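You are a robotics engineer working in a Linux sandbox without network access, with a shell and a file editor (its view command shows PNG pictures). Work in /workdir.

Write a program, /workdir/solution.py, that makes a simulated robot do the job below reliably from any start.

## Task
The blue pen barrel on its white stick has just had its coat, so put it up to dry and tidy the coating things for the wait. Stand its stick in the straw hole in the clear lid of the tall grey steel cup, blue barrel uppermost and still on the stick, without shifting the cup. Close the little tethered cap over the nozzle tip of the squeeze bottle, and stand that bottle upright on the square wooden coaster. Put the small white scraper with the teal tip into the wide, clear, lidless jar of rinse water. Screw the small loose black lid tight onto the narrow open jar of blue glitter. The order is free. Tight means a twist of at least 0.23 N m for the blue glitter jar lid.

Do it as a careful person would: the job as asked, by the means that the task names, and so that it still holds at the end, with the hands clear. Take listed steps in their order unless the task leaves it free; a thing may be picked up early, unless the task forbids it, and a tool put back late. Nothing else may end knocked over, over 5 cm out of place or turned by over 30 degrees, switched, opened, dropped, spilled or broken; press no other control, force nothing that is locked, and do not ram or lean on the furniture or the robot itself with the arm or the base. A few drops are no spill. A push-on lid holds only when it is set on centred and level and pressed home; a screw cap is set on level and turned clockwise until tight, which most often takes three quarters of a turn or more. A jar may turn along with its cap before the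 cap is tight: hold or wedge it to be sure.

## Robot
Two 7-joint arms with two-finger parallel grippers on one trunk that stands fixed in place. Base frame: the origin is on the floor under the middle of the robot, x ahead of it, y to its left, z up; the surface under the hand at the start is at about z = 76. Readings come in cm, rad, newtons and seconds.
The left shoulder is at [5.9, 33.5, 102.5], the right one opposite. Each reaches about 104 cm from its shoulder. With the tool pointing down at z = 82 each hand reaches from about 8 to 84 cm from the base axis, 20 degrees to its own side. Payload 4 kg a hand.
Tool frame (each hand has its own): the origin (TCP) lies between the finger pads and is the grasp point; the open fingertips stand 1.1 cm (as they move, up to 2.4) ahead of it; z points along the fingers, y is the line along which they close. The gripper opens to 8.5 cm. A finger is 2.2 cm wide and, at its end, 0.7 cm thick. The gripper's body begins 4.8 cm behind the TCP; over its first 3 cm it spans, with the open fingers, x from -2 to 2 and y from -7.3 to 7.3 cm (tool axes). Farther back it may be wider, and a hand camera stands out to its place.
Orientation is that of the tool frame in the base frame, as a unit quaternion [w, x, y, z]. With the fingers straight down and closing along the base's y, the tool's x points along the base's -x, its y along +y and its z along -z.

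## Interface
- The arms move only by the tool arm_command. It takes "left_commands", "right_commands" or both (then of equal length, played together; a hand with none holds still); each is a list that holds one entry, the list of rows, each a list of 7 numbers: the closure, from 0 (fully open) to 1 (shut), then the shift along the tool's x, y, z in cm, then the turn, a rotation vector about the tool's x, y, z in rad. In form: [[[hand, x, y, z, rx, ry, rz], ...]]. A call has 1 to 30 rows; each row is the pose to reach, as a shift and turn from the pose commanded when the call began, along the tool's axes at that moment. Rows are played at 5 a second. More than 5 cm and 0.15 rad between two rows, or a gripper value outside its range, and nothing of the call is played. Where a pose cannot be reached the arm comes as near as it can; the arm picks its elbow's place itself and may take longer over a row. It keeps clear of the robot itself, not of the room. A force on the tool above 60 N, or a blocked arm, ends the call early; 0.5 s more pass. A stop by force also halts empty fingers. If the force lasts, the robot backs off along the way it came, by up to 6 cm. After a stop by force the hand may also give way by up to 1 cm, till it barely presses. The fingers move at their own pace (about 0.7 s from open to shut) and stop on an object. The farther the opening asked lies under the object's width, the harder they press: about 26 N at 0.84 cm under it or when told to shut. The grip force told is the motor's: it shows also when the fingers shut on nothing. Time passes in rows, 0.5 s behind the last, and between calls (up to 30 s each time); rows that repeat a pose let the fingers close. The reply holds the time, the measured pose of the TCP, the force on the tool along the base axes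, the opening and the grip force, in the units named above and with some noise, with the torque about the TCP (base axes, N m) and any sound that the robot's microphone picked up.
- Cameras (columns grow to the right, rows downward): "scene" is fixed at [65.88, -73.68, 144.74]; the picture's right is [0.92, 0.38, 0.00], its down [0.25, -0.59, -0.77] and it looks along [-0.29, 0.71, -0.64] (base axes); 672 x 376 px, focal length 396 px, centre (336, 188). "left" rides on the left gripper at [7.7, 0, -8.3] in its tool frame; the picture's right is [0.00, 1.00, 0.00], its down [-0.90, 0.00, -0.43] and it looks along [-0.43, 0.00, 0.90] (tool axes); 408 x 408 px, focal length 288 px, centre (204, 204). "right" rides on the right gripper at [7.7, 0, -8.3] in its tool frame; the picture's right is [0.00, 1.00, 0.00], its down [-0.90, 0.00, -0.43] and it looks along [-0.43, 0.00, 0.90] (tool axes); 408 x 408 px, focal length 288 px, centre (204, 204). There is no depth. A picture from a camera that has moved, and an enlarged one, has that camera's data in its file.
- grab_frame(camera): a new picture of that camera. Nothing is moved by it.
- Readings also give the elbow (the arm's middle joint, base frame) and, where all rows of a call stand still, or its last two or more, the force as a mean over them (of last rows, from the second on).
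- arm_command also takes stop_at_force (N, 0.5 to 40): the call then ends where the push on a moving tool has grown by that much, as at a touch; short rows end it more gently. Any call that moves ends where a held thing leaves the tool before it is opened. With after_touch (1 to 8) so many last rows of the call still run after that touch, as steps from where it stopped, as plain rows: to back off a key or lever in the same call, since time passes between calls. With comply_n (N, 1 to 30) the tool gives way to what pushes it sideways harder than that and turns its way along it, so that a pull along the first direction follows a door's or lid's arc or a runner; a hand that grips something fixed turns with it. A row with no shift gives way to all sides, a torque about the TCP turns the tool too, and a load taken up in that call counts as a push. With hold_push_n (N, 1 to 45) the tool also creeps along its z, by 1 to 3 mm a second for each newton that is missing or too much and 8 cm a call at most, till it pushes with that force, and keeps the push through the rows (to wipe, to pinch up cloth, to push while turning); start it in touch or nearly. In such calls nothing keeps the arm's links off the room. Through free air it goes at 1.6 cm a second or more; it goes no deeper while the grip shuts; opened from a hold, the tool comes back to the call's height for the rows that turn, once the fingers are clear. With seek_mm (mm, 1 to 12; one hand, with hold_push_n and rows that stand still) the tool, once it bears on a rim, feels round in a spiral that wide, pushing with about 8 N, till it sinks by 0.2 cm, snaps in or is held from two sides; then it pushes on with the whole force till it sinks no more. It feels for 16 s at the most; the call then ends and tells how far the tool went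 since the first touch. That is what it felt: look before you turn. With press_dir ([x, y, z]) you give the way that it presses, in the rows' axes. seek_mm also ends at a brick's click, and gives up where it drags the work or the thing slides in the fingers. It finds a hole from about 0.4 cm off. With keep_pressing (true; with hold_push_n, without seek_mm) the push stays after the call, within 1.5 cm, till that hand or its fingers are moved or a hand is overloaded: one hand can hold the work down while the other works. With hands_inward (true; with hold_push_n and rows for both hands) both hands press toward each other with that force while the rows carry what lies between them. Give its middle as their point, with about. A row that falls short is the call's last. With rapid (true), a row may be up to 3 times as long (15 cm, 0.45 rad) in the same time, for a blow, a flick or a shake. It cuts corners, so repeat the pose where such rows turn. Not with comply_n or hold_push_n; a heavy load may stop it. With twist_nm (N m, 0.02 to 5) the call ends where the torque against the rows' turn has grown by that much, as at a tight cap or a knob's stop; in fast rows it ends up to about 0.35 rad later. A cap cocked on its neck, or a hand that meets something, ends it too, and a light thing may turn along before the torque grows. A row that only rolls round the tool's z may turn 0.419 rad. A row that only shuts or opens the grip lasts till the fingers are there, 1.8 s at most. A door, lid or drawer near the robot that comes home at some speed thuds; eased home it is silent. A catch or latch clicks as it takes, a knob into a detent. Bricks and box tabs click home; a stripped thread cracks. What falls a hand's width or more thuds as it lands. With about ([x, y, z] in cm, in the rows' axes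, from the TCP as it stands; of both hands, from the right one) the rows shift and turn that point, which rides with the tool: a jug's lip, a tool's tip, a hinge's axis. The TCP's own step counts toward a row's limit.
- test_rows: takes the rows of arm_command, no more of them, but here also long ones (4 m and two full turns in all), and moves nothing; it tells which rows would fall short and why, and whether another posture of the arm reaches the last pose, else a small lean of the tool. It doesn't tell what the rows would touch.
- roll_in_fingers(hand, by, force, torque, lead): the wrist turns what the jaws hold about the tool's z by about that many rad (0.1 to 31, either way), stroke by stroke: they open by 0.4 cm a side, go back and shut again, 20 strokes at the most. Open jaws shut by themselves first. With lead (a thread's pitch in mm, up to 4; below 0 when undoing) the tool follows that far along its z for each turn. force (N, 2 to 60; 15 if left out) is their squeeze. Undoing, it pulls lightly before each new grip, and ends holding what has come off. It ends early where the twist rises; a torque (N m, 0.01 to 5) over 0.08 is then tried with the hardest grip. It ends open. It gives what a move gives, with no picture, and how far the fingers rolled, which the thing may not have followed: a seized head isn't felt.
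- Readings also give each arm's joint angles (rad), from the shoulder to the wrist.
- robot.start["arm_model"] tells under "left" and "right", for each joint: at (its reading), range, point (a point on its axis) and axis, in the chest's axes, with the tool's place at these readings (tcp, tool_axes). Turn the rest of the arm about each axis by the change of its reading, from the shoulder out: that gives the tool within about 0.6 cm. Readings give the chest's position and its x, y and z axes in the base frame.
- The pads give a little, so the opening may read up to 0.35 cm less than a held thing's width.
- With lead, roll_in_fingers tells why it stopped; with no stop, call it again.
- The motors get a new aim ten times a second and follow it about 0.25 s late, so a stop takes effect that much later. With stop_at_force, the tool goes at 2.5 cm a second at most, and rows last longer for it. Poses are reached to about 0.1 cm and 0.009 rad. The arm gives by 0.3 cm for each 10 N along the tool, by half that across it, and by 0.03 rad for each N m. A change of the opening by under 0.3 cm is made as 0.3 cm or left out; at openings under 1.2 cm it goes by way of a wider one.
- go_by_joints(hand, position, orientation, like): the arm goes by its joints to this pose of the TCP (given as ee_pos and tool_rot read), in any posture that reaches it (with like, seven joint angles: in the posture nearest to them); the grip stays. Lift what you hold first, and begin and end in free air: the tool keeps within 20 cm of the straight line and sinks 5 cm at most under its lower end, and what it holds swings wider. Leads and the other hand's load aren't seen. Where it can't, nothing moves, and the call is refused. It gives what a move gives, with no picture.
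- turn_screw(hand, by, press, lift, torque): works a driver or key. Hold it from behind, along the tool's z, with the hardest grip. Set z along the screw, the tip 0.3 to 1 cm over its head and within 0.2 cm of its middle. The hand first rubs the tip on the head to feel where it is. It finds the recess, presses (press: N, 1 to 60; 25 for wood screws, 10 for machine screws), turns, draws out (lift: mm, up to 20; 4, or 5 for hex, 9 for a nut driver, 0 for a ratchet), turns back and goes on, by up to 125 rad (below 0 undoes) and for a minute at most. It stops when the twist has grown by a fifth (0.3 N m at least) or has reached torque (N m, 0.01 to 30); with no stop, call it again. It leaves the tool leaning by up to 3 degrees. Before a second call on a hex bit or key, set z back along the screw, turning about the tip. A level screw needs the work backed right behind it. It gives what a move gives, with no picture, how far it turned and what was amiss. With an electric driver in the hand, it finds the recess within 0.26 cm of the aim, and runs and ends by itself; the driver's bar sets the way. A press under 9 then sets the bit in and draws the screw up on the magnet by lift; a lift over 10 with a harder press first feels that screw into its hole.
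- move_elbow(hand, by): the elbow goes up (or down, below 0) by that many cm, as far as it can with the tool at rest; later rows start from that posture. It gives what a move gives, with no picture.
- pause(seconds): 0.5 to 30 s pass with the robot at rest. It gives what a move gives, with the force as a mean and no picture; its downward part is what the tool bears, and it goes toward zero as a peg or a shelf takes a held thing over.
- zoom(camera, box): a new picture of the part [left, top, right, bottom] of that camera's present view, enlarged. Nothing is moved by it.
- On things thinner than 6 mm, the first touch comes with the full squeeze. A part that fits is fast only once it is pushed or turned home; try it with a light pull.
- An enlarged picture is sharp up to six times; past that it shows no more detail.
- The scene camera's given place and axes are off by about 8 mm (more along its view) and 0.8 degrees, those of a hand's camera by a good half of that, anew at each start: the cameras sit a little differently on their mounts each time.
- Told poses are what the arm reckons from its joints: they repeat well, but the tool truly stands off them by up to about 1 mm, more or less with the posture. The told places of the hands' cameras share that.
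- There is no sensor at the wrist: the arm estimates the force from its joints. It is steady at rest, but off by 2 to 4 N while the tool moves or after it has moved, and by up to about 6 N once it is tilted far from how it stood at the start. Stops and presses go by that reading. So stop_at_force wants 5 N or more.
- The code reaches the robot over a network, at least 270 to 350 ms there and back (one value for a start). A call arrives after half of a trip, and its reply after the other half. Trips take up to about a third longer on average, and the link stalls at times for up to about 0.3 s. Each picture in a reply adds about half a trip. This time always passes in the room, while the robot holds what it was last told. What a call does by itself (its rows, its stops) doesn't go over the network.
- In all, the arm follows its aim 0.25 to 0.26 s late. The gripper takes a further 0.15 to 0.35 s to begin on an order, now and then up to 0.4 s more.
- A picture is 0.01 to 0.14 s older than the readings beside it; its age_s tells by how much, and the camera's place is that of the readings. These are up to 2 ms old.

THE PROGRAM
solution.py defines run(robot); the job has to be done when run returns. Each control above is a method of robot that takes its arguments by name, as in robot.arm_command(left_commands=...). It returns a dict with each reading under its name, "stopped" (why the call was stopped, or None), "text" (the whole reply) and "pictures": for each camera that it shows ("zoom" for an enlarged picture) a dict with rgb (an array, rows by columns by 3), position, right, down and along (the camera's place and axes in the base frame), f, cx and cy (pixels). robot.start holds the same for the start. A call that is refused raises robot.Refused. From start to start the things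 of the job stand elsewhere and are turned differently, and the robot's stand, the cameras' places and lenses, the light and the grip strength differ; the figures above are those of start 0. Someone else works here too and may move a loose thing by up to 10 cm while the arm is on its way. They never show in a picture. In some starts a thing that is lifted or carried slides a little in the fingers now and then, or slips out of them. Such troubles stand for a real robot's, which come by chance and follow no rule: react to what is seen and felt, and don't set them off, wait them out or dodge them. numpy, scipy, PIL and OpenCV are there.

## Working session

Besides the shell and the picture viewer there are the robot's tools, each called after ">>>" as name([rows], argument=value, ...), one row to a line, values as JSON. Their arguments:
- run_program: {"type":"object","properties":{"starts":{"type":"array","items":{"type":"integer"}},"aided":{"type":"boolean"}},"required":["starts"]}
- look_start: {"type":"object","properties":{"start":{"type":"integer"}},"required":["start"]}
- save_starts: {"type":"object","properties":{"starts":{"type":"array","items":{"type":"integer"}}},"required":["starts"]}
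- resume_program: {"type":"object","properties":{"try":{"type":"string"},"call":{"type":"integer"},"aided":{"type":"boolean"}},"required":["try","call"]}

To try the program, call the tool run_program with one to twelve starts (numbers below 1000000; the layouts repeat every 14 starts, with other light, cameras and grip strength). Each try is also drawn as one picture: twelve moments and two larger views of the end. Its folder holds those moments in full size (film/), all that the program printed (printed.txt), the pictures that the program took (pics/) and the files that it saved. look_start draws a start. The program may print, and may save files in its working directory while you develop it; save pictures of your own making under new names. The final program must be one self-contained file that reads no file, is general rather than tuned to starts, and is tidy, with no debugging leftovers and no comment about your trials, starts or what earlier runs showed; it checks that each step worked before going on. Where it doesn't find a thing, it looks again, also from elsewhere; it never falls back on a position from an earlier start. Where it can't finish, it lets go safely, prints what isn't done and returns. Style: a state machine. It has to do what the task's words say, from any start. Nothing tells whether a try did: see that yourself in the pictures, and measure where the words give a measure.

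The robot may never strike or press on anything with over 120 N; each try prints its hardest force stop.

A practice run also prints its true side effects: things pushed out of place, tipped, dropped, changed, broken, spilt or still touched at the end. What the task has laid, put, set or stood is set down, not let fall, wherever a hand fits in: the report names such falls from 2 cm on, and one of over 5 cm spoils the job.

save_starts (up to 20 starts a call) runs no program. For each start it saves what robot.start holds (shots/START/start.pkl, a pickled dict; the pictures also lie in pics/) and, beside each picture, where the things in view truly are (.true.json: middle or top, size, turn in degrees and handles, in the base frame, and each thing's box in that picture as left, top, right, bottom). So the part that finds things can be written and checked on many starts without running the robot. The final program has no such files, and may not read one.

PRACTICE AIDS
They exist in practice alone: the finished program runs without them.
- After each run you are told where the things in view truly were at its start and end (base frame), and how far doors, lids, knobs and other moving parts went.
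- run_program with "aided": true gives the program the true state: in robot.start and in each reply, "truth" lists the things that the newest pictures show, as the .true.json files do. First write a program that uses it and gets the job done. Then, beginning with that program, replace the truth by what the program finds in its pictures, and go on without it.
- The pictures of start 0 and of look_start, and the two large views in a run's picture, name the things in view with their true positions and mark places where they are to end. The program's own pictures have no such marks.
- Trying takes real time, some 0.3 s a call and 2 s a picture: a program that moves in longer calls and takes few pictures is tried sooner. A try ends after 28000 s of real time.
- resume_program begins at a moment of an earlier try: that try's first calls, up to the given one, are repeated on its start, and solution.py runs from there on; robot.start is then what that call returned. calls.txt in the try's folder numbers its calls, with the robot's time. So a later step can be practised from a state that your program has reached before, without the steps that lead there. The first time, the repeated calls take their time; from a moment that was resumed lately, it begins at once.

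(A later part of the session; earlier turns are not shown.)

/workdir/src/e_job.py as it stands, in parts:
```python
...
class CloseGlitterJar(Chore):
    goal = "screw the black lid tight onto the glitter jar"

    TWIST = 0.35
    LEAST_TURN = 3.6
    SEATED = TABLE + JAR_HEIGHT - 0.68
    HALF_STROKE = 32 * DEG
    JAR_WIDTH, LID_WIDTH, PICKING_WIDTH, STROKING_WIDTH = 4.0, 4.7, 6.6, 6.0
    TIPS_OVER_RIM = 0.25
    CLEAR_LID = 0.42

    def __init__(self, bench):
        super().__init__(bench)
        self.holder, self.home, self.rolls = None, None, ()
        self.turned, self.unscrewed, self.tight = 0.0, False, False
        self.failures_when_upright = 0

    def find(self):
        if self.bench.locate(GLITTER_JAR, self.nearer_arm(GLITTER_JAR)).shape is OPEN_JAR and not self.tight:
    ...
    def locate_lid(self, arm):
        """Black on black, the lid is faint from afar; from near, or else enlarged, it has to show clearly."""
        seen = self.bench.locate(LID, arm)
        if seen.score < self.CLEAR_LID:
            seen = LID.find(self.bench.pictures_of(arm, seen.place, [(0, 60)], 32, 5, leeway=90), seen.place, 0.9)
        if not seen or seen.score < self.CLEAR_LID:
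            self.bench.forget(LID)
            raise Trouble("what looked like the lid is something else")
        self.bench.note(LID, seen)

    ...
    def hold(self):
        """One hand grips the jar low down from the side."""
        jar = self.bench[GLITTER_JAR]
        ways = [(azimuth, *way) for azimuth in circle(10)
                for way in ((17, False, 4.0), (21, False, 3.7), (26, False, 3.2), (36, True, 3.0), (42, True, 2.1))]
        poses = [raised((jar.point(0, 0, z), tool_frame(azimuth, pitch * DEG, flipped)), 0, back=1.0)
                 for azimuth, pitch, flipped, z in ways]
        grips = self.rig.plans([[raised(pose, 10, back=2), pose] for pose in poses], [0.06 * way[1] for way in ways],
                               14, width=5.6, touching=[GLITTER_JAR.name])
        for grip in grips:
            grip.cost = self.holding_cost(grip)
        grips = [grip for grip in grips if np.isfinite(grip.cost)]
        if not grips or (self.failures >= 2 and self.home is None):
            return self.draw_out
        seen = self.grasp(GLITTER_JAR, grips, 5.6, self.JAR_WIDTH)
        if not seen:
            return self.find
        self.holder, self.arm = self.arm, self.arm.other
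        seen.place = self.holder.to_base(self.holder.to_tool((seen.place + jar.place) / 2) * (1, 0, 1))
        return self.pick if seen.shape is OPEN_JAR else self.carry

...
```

>>> run_program(starts=[1,75], aided=true)

```text
start 1: the program ran to its end; ended at 745 s after 297 calls; force stops 0; side effects: none; picture: runs/033_start1/film.png
truly, at the start (base frame, cm): bottle tip cap middle [60.6, -9.3, 94.4], turned to 72.0 degrees (shut 0.0, open 100.0); squeeze bottle middle [58.4, -7.7, 84.2], turned 158.0 degrees; wooden coaster middle [60.3, 11.5, 76.5], turned -13.0 degrees; silicone scraper middle [27.7, 15.1, 76.5], turned -177.0 degrees; rinse water jar middle [32.9, 29.1, 80.5], turned 158.0 degrees; blue glitter jar middle [41.8, 31.4, 79.7], turned -148.0 degrees; pen stick middle [55.0, -28.2, 76.7], turned 127.0 degrees; tumbler middle [57.0, -56.9, 85.8], turned -83.0 degrees; left turner arm middle [55.2, -42.0, 85.8], turned to 0.0 degrees (shut 0.0, open 360.0); right turner arm middle [64.9, -55.9, 85.8], turned to -0.0 degrees (shut 0.0, open 360.0); blue glitter jar lid middle [44.0, 20.0, 76.6], turned -90.0 degrees; clear cup lid middle [43.0, -9.6, 93.2], turned -90.0 degrees; tile coaster middle [54.5, 28.5, 76.4], turned -86.0 degrees; nozzle cap middle [58.4, -7.7, 93.5], turned 158.0 degrees; crumpled paper scrap middle [39.9, -11.0, 89.0], turned -7.0 degrees
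truly, at the end (base frame, cm): bottle tip cap middle [60.6, -9.3, 94.4], turned to 72.0 degrees (shut 0.0, open 100.0); squeeze bottle middle [58.4, -7.7, 84.2], turned 158.0 degrees; wooden coaster middle [60.3, 11.5, 76.5], turned -13.0 degrees; silicone scraper middle [27.7, 15.1, 76.5], turned -177.0 degrees; rinse water jar middle [32.9, 29.1, 80.5], turned 158.0 degrees; blue glitter jar middle [41.8, 30.8, 79.7], turned -148.0 degrees; pen stick middle [55.0, -28.2, 76.7], turned 127.0 degrees; blue glitter jar lid middle [41.8, 30.8, 83.1], turned -51.0 degrees; tumbler middle [57.0, -56.9, 85.8], turned -83.0 degrees; left turner arm middle [55.2, -42.0, 85.8], turned to 0.0 degrees (shut 0.0, open 360.0); right turner arm middle [64.9, -55.9, 85.8], turned to -0.0 degrees (shut 0.0, open 360.0)
truly, parts that move: bottle tip cap turns from 0 (shut) to 100 (open) degrees: 72 at the start, 72 to 72 on the way, 72 at the end; left turner arm turns from 0 (shut) to 360 (open) degrees: 0 at the start, 0 to 0 on the way, 0 at the end; right turner arm turns from 0 (shut) to 360 (open) degrees: -0 at the start, -0 to -0 on the way, -0 at the end; heat gun button slides from 0 (shut) to 2 (open) mm: -0 at the start, -0 to -0 on the way, -0 at the end; stand pole slides from 0 (shut) to 130 (open) mm: 0.1 at the start, 0.1 to 0.1 on the way, 0.1 at the end; stand twist clutch turns from 0 (shut) to 90 (open) degrees: 0 at the start, 0 to 0 on the way, 0 at the end
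lid put at [35.95  1.98 76.  ] tilt 180
Trouble in 'find_lid' (screw the black lid tight onto the glitter jar): what looked like the lid is something else
Done: screw the black lid tight onto the glitter jar

start 75: the program ran to its end; ended at 155 s after 58 calls; force stops 0; side effects: none; picture: runs/033_start75/film.png
truly, at the start (base frame, cm): bottle tip cap middle [65.1, -5.4, 94.4], turned to 72.0 degrees (shut 0.0, open 100.0); squeeze bottle middle [63.6, -7.7, 84.2], turned -110.0 degrees; wooden coaster middle [63.9, 12.1, 76.5], turned -21.0 degrees; silicone scraper middle [42.2, 10.3, 76.5], turned 78.0 degrees; rinse water jar middle [28.2, 42.2, 80.5], turned -27.0 degrees; blue glitter jar middle [30.2, -6.2, 79.7], turned -164.0 degrees; pen stick middle [55.0, -28.2, 76.7], turned 127.0 degrees; clear cup lid middle [43.0, -9.6, 93.2], turned -90.0 degrees; crumpled paper scrap middle [44.3, -12.9, 88.7], turned -26.0 degrees; crumpled paper scrap middle [41.8, -13.0, 88.6], turned -119.0 degrees; crumpled paper scrap middle [39.9, -11.0, 89.0], turned -7.0 degrees; crumpled paper scrap middle [40.2, -8.9, 89.0], turned -51.0 degrees; crumpled paper scrap middle [41.8, -7.4, 89.1], turned 116.0 degrees; crumpled paper scrap middle [44.3, -7.1, 88.7], turned -142.0 degrees; crumpled paper scrap middle [43.1, -13.2, 87.3], turned 100.0 degrees; crumpled paper scrap middle [40.5, -12.0, 87.6], turned -124.0 degrees
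truly, at the end (base frame, cm): squeeze bottle middle [63.6, -7.7, 84.2], turned -110.0 degrees; wooden coaster middle [63.9, 12.1, 76.5], turned -21.0 degrees; silicone scraper middle [42.2, 10.3, 76.5], turned 78.0 degrees; rinse water jar middle [28.2, 42.2, 80.5], turned -27.0 degrees; blue glitter jar middle [30.2, -6.2, 79.7], turned -164.0 degrees; pen stick middle [55.0, -28.2, 76.7], turned 127.0 degrees; blue glitter jar lid middle [30.0, 9.0, 76.6], turned 20.0 degrees; tile coaster middle [54.5, 28.5, 76.4], turned -86.0 degrees; tumbler middle [57.0, -56.9, 85.8], turned -83.0 degrees; left turner arm middle [55.2, -42.1, 85.8], turned to 0.0 degrees (shut 0.0, open 360.0); medicine cup middle [65.5, 24.0, 78.0], turned -60.0 degrees; clear cup lid middle [43.0, -9.6, 93.2], turned -90.0 degrees; steel drying cup middle [43.0, -10.0, 84.6], turned -90.0 degrees; medicine cup middle [70.5, 28.5, 78.0], turned -85.0 degrees; right turner arm middle [64.9, -55.9, 85.8], turned to -0.0 degrees (shut 0.0, open 360.0); medicine cup middle [72.0, 23.5, 78.0], turned -110.0 degrees
truly, parts that move: bottle tip cap turns from 0 (shut) to 100 (open) degrees: 72 at the start, 72 to 72 on the way, 72 at the end; left turner arm turns from 0 (shut) to 360 (open) degrees: 0 at the start, 0 to 0 on the way, 0 at the end; right turner arm turns from 0 (shut) to 360 (open) degrees: -0 at the start, -0 to -0 on the way, -0 at the end; stand pole slides from 0 (shut) to 130 (open) mm: 0.1 at the start, 0.1 to 0.1 on the way, 0.1 at the end
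TROUBLE what looked like the lid is something else
```

```bash
cd /workdir; sed -n '/take_lid_over/,$p' runs/033_start75/trace.txt | sed 's/T=\[[^]]*\]//' | grep -v "go_" | cut -c1-130 | head -32; echo; sed -n '/#####/,$p' runs/033_start1/trace.txt | grep -E "^== Close|fit black|TROUB" | cut -c1-90 | head -24
```

```text
== CloseGlitterJar.take_lid_over cpu=19
[34 t=87.6] arm r p=[ 29.98 -49.97 111.97] F=[ 0.1 -0.3  0.6]  w=6.63 gf=0.1  
[40 t=104.8] arm r p=[ 42.04  -1.17 105.44] F=[1.4 0.4 0.6]  w=6.63 gf=0.1 {'stop_at_force': 12} 
[41 t=106.6] arm r p=[ 42.    -1.17 105.43] F=[0.9 0.2 0.4]  w=5.07 gf=0.1  
[42 t=108.6] arm r p=[ 41.97  -1.17 105.47] F=[-0.6 -1.5  2.4]  w=4.73 gf=41.9  
[43 t=111.2] arm l p=[ 41.98   2.34 105.51] F=[-4.6  0.   3.3]  w=6.55 gf=0.1  
[44 t=116.1] arm l p=[ 42.    12.37 105.55] F=[-5.6  0.4  2.5]  w=6.55 gf=0.0 {'stop_at_force': 12} 
   ~~ r jar lid:[38.5, 9.6, 102.3] y16.0 t127
   ~~ r jar lid:[29.9, 9.1, 85.5] y20.0 t180
[48 t=130.8] arm r p=[29.96  8.98 79.89] F=[-0.6 -0.3  0.6]  w=4.73 gf=41.3 {'stop_at_force': 12} 
   ~~ r jar lid:[30.0, 9.0, 78.1] y20.0 t180
[49 t=133.2] arm r p=[30.02  8.96 78.47] F=[-0.1 -0.4  0.8]  w=4.73 gf=41.7 {'stop_at_force': 5.5} 
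   ~~ r jar lid:[30.0, 8.9, 76.6] y20.0 t180
[50 t=136.3] arm r p=[30.    8.98 78.47] F=[-0.3 -0.3  0.2]  w=6.76 gf=0.2  
[51 t=139.1] arm r p=[29.97  8.93 88.46] F=[0.5 0.  0.7]  w=6.76 gf=0.0  
[56] grab_frame left #14
   fit black lid0 pics=[14] 0.41 at [29.99  8.86 76.  ] err=[-0.01 -0.14] 0.1s
   fit black lid0 pics=[14] 0.40 at [30.    8.84 76.  ] err=[-0.   -0.16] 0.1s
[58] zoom left #15
   fit black lid0 pics=[15] 0.41 at [29.95  8.97 76.  ] err=[-0.05 -0.03] 0.1s

   fit black lid0 pics=8 0.35 at [35.85  1.77 76.  ] err=[-0.05 -0.03] 1.9s
== CloseGlitterJar.find cpu=29
== CloseGlitterJar.find_lid cpu=29
   fit black lid0 pics=[26] 0.41 at [36.05  1.86 76.  ] err=[0.15 0.06] 0.1s
   fit black lid0 pics=[26] 0.41 at [36.05  1.85 76.  ] err=[0.15 0.05] 0.1s
   fit black lid0 pics=[27] 0.38 at [35.95  1.77 76.  ] err=[ 0.05 -0.03] 0.1s
!! TROUBLE what looked like the lid is something else
   fit black lid0 pics=8 0.37 at [36.    1.71 76.  ] err=[ 0.1  -0.09] 1.9s
== CloseGlitterJar.find cpu=43
== CloseGlitterJar.find_lid cpu=43
   fit black lid0 pics=[37] 0.44 at [35.99  1.83 76.  ] err=[0.09 0.03] 0.1s
   fit black lid0 pics=[37] 0.44 at [35.99  1.83 76.  ] err=[0.09 0.03] 0.1s
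== CloseGlitterJar.feel_lid cpu=43
   fit black lid0 pics=[38] 0.36 at [35.76  1.71 76.  ] err=[-0.14 -0.09] 0.1s
   fit black lid0 pics=[38] 0.36 at [35.77  1.72 76.  ] err=[-0.13 -0.08] 0.1s
== CloseGlitterJar.offer_lid cpu=44
   fit black lid0 pics=[39] 0.39 at [35.86  1.89 76.  ] err=[-0.04  0.09] 0.1s
   fit black lid0 pics=[39] 0.39 at [35.86  1.9  76.  ] err=[-0.04  0.1 ] 0.1s
   fit black lid0 pics=[40] 0.39 at [35.79  1.84 76.  ] err=[-0.11  0.04] 0.1s
   fit black lid0 pics=[40] 0.39 at [35.79  1.84 76.  ] err=[-0.11  0.04] 0.1s
== CloseGlitterJar.take_lid_over cpu=45
== CloseGlitterJar.find cpu=45
== CloseGlitterJar.find_lid cpu=45
   fit black lid0 pics=[42] 0.59 at [42.04 13.38 76.  ] err=[ 0.04 -0.22] 0.1s
```

```bash
cd /workdir; python3 - <<'E'
p='src/e_job.py'; s=open(p).read()
s=s.replace("        if not seen or seen.score < self.CLEAR_LID:\n","        if not seen:\n").replace("seen.score < self.CLEAR_LID","seen.score < 0.42").replace("    CLEAR_LID = 0.42\n","")
s=s.replace("from near, or else enlarged, it has to show clearly.","unless it is clear from near, it has to show enlarged too.")
open(p,'w').write(s)
E
awk 'length>120{print FILENAME": "FNR}' src/*.py; cat src/*.py dev/trace.py dev/full.py dev/flip.py > solution.py; python3 -c "import solution"; rm -f trace.txt
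```

```text
(no output)
```

>>> run_program(starts=[75,0,9,12,20,5], aided=true)

```text
start 75: the program ran to its end; ended at 745 s after 292 calls; force stops 0; side effects: none; picture: runs/034_start75/film.png
truly, at the start (base frame, cm): bottle tip cap middle [65.1, -5.4, 94.4], turned to 72.0 degrees (shut 0.0, open 100.0); squeeze bottle middle [63.6, -7.7, 84.2], turned -110.0 degrees; wooden coaster middle [63.9, 12.1, 76.5], turned -21.0 degrees; silicone scraper middle [42.2, 10.3, 76.5], turned 78.0 degrees; rinse water jar middle [28.2, 42.2, 80.5], turned -27.0 degrees; blue glitter jar middle [30.2, -6.2, 79.7], turned -164.0 degrees; pen stick middle [55.0, -28.2, 76.7], turned 127.0 degrees; clear cup lid middle [43.0, -9.6, 93.2], turned -90.0 degrees; crumpled paper scrap middle [44.3, -12.9, 88.7], turned -26.0 degrees; crumpled paper scrap middle [41.8, -13.0, 88.6], turned -119.0 degrees; crumpled paper scrap middle [39.9, -11.0, 89.0], turned -7.0 degrees; crumpled paper scrap middle [40.2, -8.9, 89.0], turned -51.0 degrees; crumpled paper scrap middle [41.8, -7.4, 89.1], turned 116.0 degrees; crumpled paper scrap middle [44.3, -7.1, 88.7], turned -142.0 degrees; crumpled paper scrap middle [43.1, -13.2, 87.3], turned 100.0 degrees; crumpled paper scrap middle [40.5, -12.0, 87.6], turned -124.0 degrees
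truly, at the end (base frame, cm): squeeze bottle middle [63.6, -7.7, 84.2], turned -110.0 degrees; wooden coaster middle [63.9, 12.1, 76.5], turned -21.0 degrees; silicone scraper middle [42.2, 10.3, 76.5], turned 78.0 degrees; rinse water jar middle [28.2, 42.2, 80.5], turned -27.0 degrees; blue glitter jar middle [30.2, -5.7, 79.7], turned -168.0 degrees; pen stick middle [55.0, -28.2, 76.7], turned 127.0 degrees; tumbler middle [57.0, -56.9, 85.8], turned -83.0 degrees; left turner arm middle [55.2, -42.1, 85.8], turned to 0.0 degrees (shut 0.0, open 360.0); right turner arm middle [64.9, -55.9, 85.8], turned to -0.0 degrees (shut 0.0, open 360.0)
truly, parts that move: bottle tip cap turns from 0 (shut) to 100 (open) degrees: 72 at the start, 72 to 72 on the way, 72 at the end; left turner arm turns from 0 (shut) to 360 (open) degrees: 0 at the start, 0 to 0 on the way, 0 at the end; right turner arm turns from 0 (shut) to 360 (open) degrees: -0 at the start, -0 to -0 on the way, -0 at the end; stand pole slides from 0 (shut) to 130 (open) mm: 0.1 at the start, 0.1 to 0.1 on the way, 0.1 at the end
lid put at [52. 12. 76.] tilt 180
Trouble in 'offer_lid' (screw the black lid tight onto the glitter jar): the left hand fell short: stopped in row 6 (left hand): the held thing left the tool; the commanded pose is now the measured one
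Done: screw the black lid tight onto the glitter jar

start 0: the program ran to its end; ended at 617 s after 241 calls; force stops 0; side effects: none; picture: runs/034_start0/film.png
truly, at the start (base frame, cm): bottle tip cap middle [60.4, -3.1, 94.4], turned to 72.0 degrees (shut 0.0, open 100.0); squeeze bottle middle [59.0, -5.4, 84.2], turned -107.0 degrees; wooden coaster middle [70.9, 13.1, 76.5], turned 70.0 degrees; silicone scraper middle [24.2, -12.6, 76.5], turned 53.0 degrees; rinse water jar middle [29.5, 31.0, 80.5], turned -160.0 degrees; blue glitter jar middle [37.7, 14.6, 79.7], turned 123.0 degrees; pen stick middle [55.0, -28.2, 76.7], turned 127.0 degrees; drying cup straw hole top [43.0, -10.0, 83.9], turned -90.0 degrees; clear cup lid middle [43.0, -9.6, 93.2], turned -90.0 degrees; crumpled paper scrap middle [40.2, -8.9, 89.0], turned -51.0 degrees; crumpled paper scrap middle [41.8, -13.0, 88.6], turned -119.0 degrees; crumpled paper scrap middle [41.8, -7.4, 89.1], turned 116.0 degrees; crumpled paper scrap middle [44.3, -12.9, 88.7], turned -26.0 degrees; crumpled paper scrap middle [44.3, -7.1, 88.7], turned -142.0 degrees; crumpled paper scrap middle [43.1, -13.2, 87.3], turned 100.0 degrees; crumpled paper scrap middle [42.8, -6.8, 87.6], turned 100.0 degrees
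truly, at the end (base frame, cm): bottle tip cap middle [61.1, -3.2, 94.5], turned to 69.6 degrees (shut 0.0, open 100.0); squeeze bottle middle [59.4, -5.2, 84.2], turned -117.0 degrees; wooden coaster middle [70.9, 13.1, 76.5], turned 70.0 degrees; silicone scraper middle [24.2, -12.6, 76.5], turned 53.0 degrees; rinse water jar middle [29.5, 31.0, 80.5], turned -160.0 degrees; blue glitter jar middle [37.7, 14.6, 79.7], turned 122.0 degrees; pen stick middle [55.0, -28.2, 76.7], turned 127.0 degrees; tumbler middle [57.0, -56.9, 85.8], turned -83.0 degrees; left turner arm middle [55.2, -42.1, 85.8], turned to 0.0 degrees (shut 0.0, open 360.0)
truly, parts that move: bottle tip cap turns from 0 (shut) to 100 (open) degrees: 72 at the start, 69.6 to 100 on the way, 69.6 at the end; left turner arm turns from 0 (shut) to 360 (open) degrees: 0 at the start, 0 to 0 on the way, 0 at the end; stand pole slides from 0 (shut) to 130 (open) mm: 0.1 at the start, 0.1 to 0.1 on the way, 0.1 at the end; stand twist clutch turns from 0 (shut) to 90 (open) degrees: 0 at the start, 0 to 0 on the way, 0 at the end
lid put at [56.08  2.03 76.  ] tilt 180
Done: screw the black lid tight onto the glitter jar

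start 9: the program ran to its end; ended at 626 s after 253 calls; force stops 0; side effects: none; picture: runs/034_start9/film.png
truly, at the start (base frame, cm): bottle tip cap middle [61.5, -7.7, 94.4], turned to 72.0 degrees (shut 0.0, open 100.0); squeeze bottle middle [60.0, -10.0, 84.2], turned -109.0 degrees; wooden coaster middle [60.5, 9.4, 76.5], turned -145.0 degrees; silicone scraper middle [33.6, 16.9, 76.5], turned -153.0 degrees; rinse water jar middle [34.6, 44.7, 80.5], turned 60.0 degrees; blue glitter jar middle [32.9, -3.8, 79.7], turned 65.0 degrees; pen stick middle [55.0, -28.2, 76.7], turned 127.0 degrees; drying cup straw hole top [43.0, -10.0, 83.9], turned -90.0 degrees; clear cup lid middle [43.0, -9.6, 93.2], turned -90.0 degrees; crumpled paper scrap middle [39.9, -11.0, 89.0], turned -7.0 degrees; crumpled paper scrap middle [40.2, -8.9, 89.0], turned -51.0 degrees; crumpled paper scrap middle [41.8, -13.0, 88.6], turned -119.0 degrees; crumpled paper scrap middle [41.8, -7.4, 89.1], turned 116.0 degrees; crumpled paper scrap middle [44.3, -12.9, 88.7], turned -26.0 degrees; crumpled paper scrap middle [40.5, -12.0, 87.6], turned -124.0 degrees; crumpled paper scrap middle [44.3, -7.1, 88.7], turned -142.0 degrees
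truly, at the end (base frame, cm): bottle tip cap middle [61.5, -7.7, 94.4], turned to 72.0 degrees (shut 0.0, open 100.0); squeeze bottle middle [60.0, -10.0, 84.2], turned -109.0 degrees; wooden coaster middle [60.5, 9.4, 76.5], turned -145.0 degrees; silicone scraper middle [33.6, 16.9, 76.5], turned -153.0 degrees; rinse water jar middle [34.6, 44.7, 80.5], turned 60.0 degrees; blue glitter jar middle [32.8, -3.3, 79.7], turned 64.0 degrees; pen stick middle [55.0, -28.2, 76.7], turned 127.0 degrees; tumbler middle [57.0, -56.9, 85.8], turned -83.0 degrees; left turner arm middle [55.2, -42.1, 85.8], turned to 0.0 degrees (shut 0.0, open 360.0); right turner arm middle [64.9, -55.9, 85.8], turned to -0.0 degrees (shut 0.0, open 360.0)
truly, parts that move: bottle tip cap turns from 0 (shut) to 100 (open) degrees: 72 at the start, 72 to 72 on the way, 72 at the end; left turner arm turns from 0 (shut) to 360 (open) degrees: 0 at the start, 0 to 0 on the way, 0 at the end; right turner arm turns from 0 (shut) to 360 (open) degrees: -0 at the start, -0 to -0 on the way, -0 at the end; phone holder turns from 0 (shut) to 80 (open) degrees: 0 at the start, 0 to 0 on the way, 0 at the end; stand pole slides from 0 (shut) to 130 (open) mm: 0.1 at the start, 0.1 to 0.1 on the way, 0.1 at the end; stand twist clutch turns from 0 (shut) to 90 (open) degrees: 0 at the start, 0 to 0 on the way, 0 at the end
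lid put at [25.92 12.06 76.  ] tilt 180
Done: screw the black lid tight onto the glitter jar

start 12: the program ran to its end; ended at 655 s after 255 calls; force stops 0; side effects: none; picture: runs/034_start12/film.png
truly, at the start (base frame, cm): bottle tip cap middle [73.4, 11.5, 94.4], turned to 72.0 degrees (shut 0.0, open 100.0); squeeze bottle middle [72.1, 13.9, 84.2], turned 132.0 degrees; wooden coaster middle [59.7, 4.3, 76.5], turned -159.0 degrees; silicone scraper middle [30.2, -2.8, 76.5], turned 168.0 degrees; rinse water jar middle [43.5, 6.2, 80.5], turned 159.0 degrees; blue glitter jar middle [33.2, 11.3, 79.7], turned 177.0 degrees; pen stick middle [55.0, -28.2, 76.7], turned 127.0 degrees; drying cup straw hole top [43.0, -10.0, 83.9], turned -90.0 degrees; clear cup lid middle [43.0, -9.6, 93.2], turned -90.0 degrees; crumpled paper scrap middle [40.2, -8.9, 89.0], turned -51.0 degrees; crumpled paper scrap middle [41.8, -13.0, 88.6], turned -119.0 degrees; crumpled paper scrap middle [41.8, -7.4, 89.1], turned 116.0 degrees; crumpled paper scrap middle [44.3, -12.9, 88.7], turned -26.0 degrees; crumpled paper scrap middle [44.3, -7.1, 88.7], turned -142.0 degrees; crumpled paper scrap middle [43.1, -13.2, 87.3], turned 100.0 degrees; crumpled paper scrap middle [42.8, -6.8, 87.6], turned 100.0 degrees
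truly, at the end (base frame, cm): bottle tip cap middle [73.4, 11.5, 94.4], turned to 72.0 degrees (shut 0.0, open 100.0); squeeze bottle middle [72.1, 13.9, 84.2], turned 132.0 degrees; wooden coaster middle [59.7, 4.3, 76.5], turned -159.0 degrees; silicone scraper middle [30.2, -2.8, 76.5], turned 168.0 degrees; rinse water jar middle [43.5, 6.2, 80.5], turned 159.0 degrees; blue glitter jar middle [33.2, 11.2, 79.7], turned 175.0 degrees; pen stick middle [55.0, -28.2, 76.7], turned 127.0 degrees; tumbler middle [57.0, -56.9, 85.8], turned -83.0 degrees; left turner arm middle [55.2, -42.1, 85.8], turned to 0.0 degrees (shut 0.0, open 360.0)
truly, parts that move: bottle tip cap turns from 0 (shut) to 100 (open) degrees: 72 at the start, 72 to 72 on the way, 72 at the end; left turner arm turns from 0 (shut) to 360 (open) degrees: 0 at the start, 0 to 0 on the way, 0 at the end; stand pole slides from 0 (shut) to 130 (open) mm: 0.1 at the start, 0.1 to 0.1 on the way, 0.1 at the end; stand twist clutch turns from 0 (shut) to 90 (open) degrees: 0 at the start, 0 to 0 on the way, 0 at the end; phone holder turns from 0 (shut) to 80 (open) degrees: 0 at the start, 0 to 0 on the way, 0 at the end
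lid put at [ 37.97 -19.04  76.  ] tilt 180
Done: screw the black lid tight onto the glitter jar

start 20: the program ran to its end; ended at 526 s after 205 calls; force stops 0; side effects: none; picture: runs/034_start20/film.png
truly, at the start (base frame, cm): bottle tip cap middle [78.2, 9.6, 94.4], turned to 72.0 degrees (shut 0.0, open 100.0); squeeze bottle middle [78.2, 12.3, 84.2], turned 105.0 degrees; wooden coaster middle [64.8, 4.1, 76.5], turned 40.0 degrees; silicone scraper middle [38.8, 1.7, 76.5], turned 124.0 degrees; rinse water jar middle [30.9, 30.6, 80.5], turned -142.0 degrees; blue glitter jar middle [37.9, 12.1, 79.7], turned -122.0 degrees; pen stick middle [60.0, -28.2, 76.7], turned 127.0 degrees; drying cup straw hole top [48.0, -10.0, 83.9], turned -90.0 degrees; clear cup lid middle [48.0, -9.6, 93.2], turned -90.0 degrees; crumpled paper scrap middle [44.9, -11.0, 89.0], turned -7.0 degrees; crumpled paper scrap middle [46.8, -13.0, 88.6], turned -119.0 degrees; crumpled paper scrap middle [45.2, -8.9, 89.0], turned -51.0 degrees; crumpled paper scrap middle [49.3, -12.9, 88.7], turned -26.0 degrees; crumpled paper scrap middle [46.8, -7.4, 89.1], turned 116.0 degrees; crumpled paper scrap middle [45.5, -12.0, 87.6], turned -124.0 degrees; crumpled paper scrap middle [48.1, -13.2, 87.3], turned 100.0 degrees
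truly, at the end (base frame, cm): bottle tip cap middle [78.2, 9.6, 94.4], turned to 72.0 degrees (shut 0.0, open 100.0); squeeze bottle middle [78.2, 12.3, 84.2], turned 105.0 degrees; wooden coaster middle [64.8, 4.1, 76.5], turned 40.0 degrees; silicone scraper middle [38.8, 1.7, 76.5], turned 124.0 degrees; rinse water jar middle [30.9, 30.6, 80.5], turned -142.0 degrees; blue glitter jar middle [37.9, 12.1, 79.7], turned -123.0 degrees; pen stick middle [60.0, -28.2, 76.7], turned 127.0 degrees; tumbler middle [62.0, -56.9, 85.8], turned -83.0 degrees; left turner arm middle [60.2, -42.1, 85.8], turned to 0.0 degrees (shut 0.0, open 360.0)
truly, parts that move: bottle tip cap turns from 0 (shut) to 100 (open) degrees: 72 at the start, 72 to 72 on the way, 72 at the end; left turner arm turns from 0 (shut) to 360 (open) degrees: 0 at the start, 0 to 0 on the way, 0 at the end
lid put at [31.09 11.96 76.  ] tilt 180
Done: screw the black lid tight onto the glitter jar

start 5: the program ran to its end; ended at 127 s after 47 calls; force stops 0; side effects: none; picture: runs/034_start5/film.png
truly, at the start (base frame, cm): bottle tip cap middle [65.1, -5.4, 94.4], turned to 72.0 degrees (shut 0.0, open 100.0); squeeze bottle middle [63.6, -7.7, 84.2], turned -110.0 degrees; wooden coaster middle [63.9, 12.1, 76.5], turned -21.0 degrees; silicone scraper middle [42.2, 10.3, 76.5], turned 78.0 degrees; rinse water jar middle [28.2, 42.2, 80.5], turned -27.0 degrees; blue glitter jar middle [30.2, -6.2, 79.7], turned -164.0 degrees; pen stick middle [55.0, -28.2, 76.7], turned 127.0 degrees; drying cup straw hole top [43.0, -10.0, 83.9], turned -90.0 degrees; clear cup lid middle [43.0, -9.6, 93.2], turned -90.0 degrees; crumpled paper scrap middle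 [44.3, -12.9, 88.7], turned -26.0 degrees; crumpled paper scrap middle [39.9, -11.0, 89.0], turned -7.0 degrees; crumpled paper scrap middle [41.8, -13.0, 88.6], turned -119.0 degrees; crumpled paper scrap middle [40.2, -8.9, 89.0], turned -51.0 degrees; crumpled paper scrap middle [41.8, -7.4, 89.1], turned 116.0 degrees; crumpled paper scrap middle [44.3, -7.1, 88.7], turned -142.0 degrees; crumpled paper scrap middle [40.5, -12.0, 87.6], turned -124.0 degrees
truly, at the end (base frame, cm): bottle tip cap middle [65.1, -5.4, 94.4], turned to 72.0 degrees (shut 0.0, open 100.0); squeeze bottle middle [63.6, -7.7, 84.2], turned -110.0 degrees; silicone scraper middle [34.8, 15.1, 76.5], turned 59.0 degrees; rinse water jar middle [28.2, 42.2, 80.5], turned -27.0 degrees; pen stick middle [55.0, -28.2, 76.7], turned 127.0 degrees; clear cup lid middle [43.0, -9.6, 93.2], turned -90.0 degrees; steel drying cup middle [43.0, -10.0, 84.6], turned -90.0 degrees; nozzle cap middle [63.6, -7.7, 93.5], turned -110.0 degrees; blue glitter jar lid middle [37.1, -8.3, 77.0], turned -24.0 degrees; tile coaster middle [54.5, 28.5, 76.4], turned -86.0 degrees
truly, parts that move: bottle tip cap turns from 0 (shut) to 100 (open) degrees: 72 at the start, 72 to 72 on the way, 72 at the end; left turner arm turns from 0 (shut) to 360 (open) degrees: 0 at the start, 0 to 0 on the way, 0 at the end
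TROUBLE the right arm was stopped: stopped (right hand): the held thing left the tool; the commanded pose is now the measured one
```

```bash
cd /workdir && ls && wc -l src/*.py && cat src/*.py > solution.py && wc solution.py && awk 'length>120' solution.py | wc -l && python -m pyflakes solution.py 2>&1 | head; ls runs | tail -20
```

```text
dev
keep
pics
runs
shots
solution.py
src
start0
tools
view
  135 src/a_base.py
  363 src/b_arm.py
  253 src/c_cam.py
  262 src/d_see.py
 1008 src/e_job.py
 2021 total
 2021 11242 98893 solution.py
0
python3.13: No module named pyflakes
031_start1
031_start10
031_start12
031_start20
031_start4
031_start7
032_start0
032_start1
032_start12
032_start20
032_start75
032_start9
033_start1
033_start75
034_start0
034_start12
034_start20
034_start5
034_start75
034_start9
```

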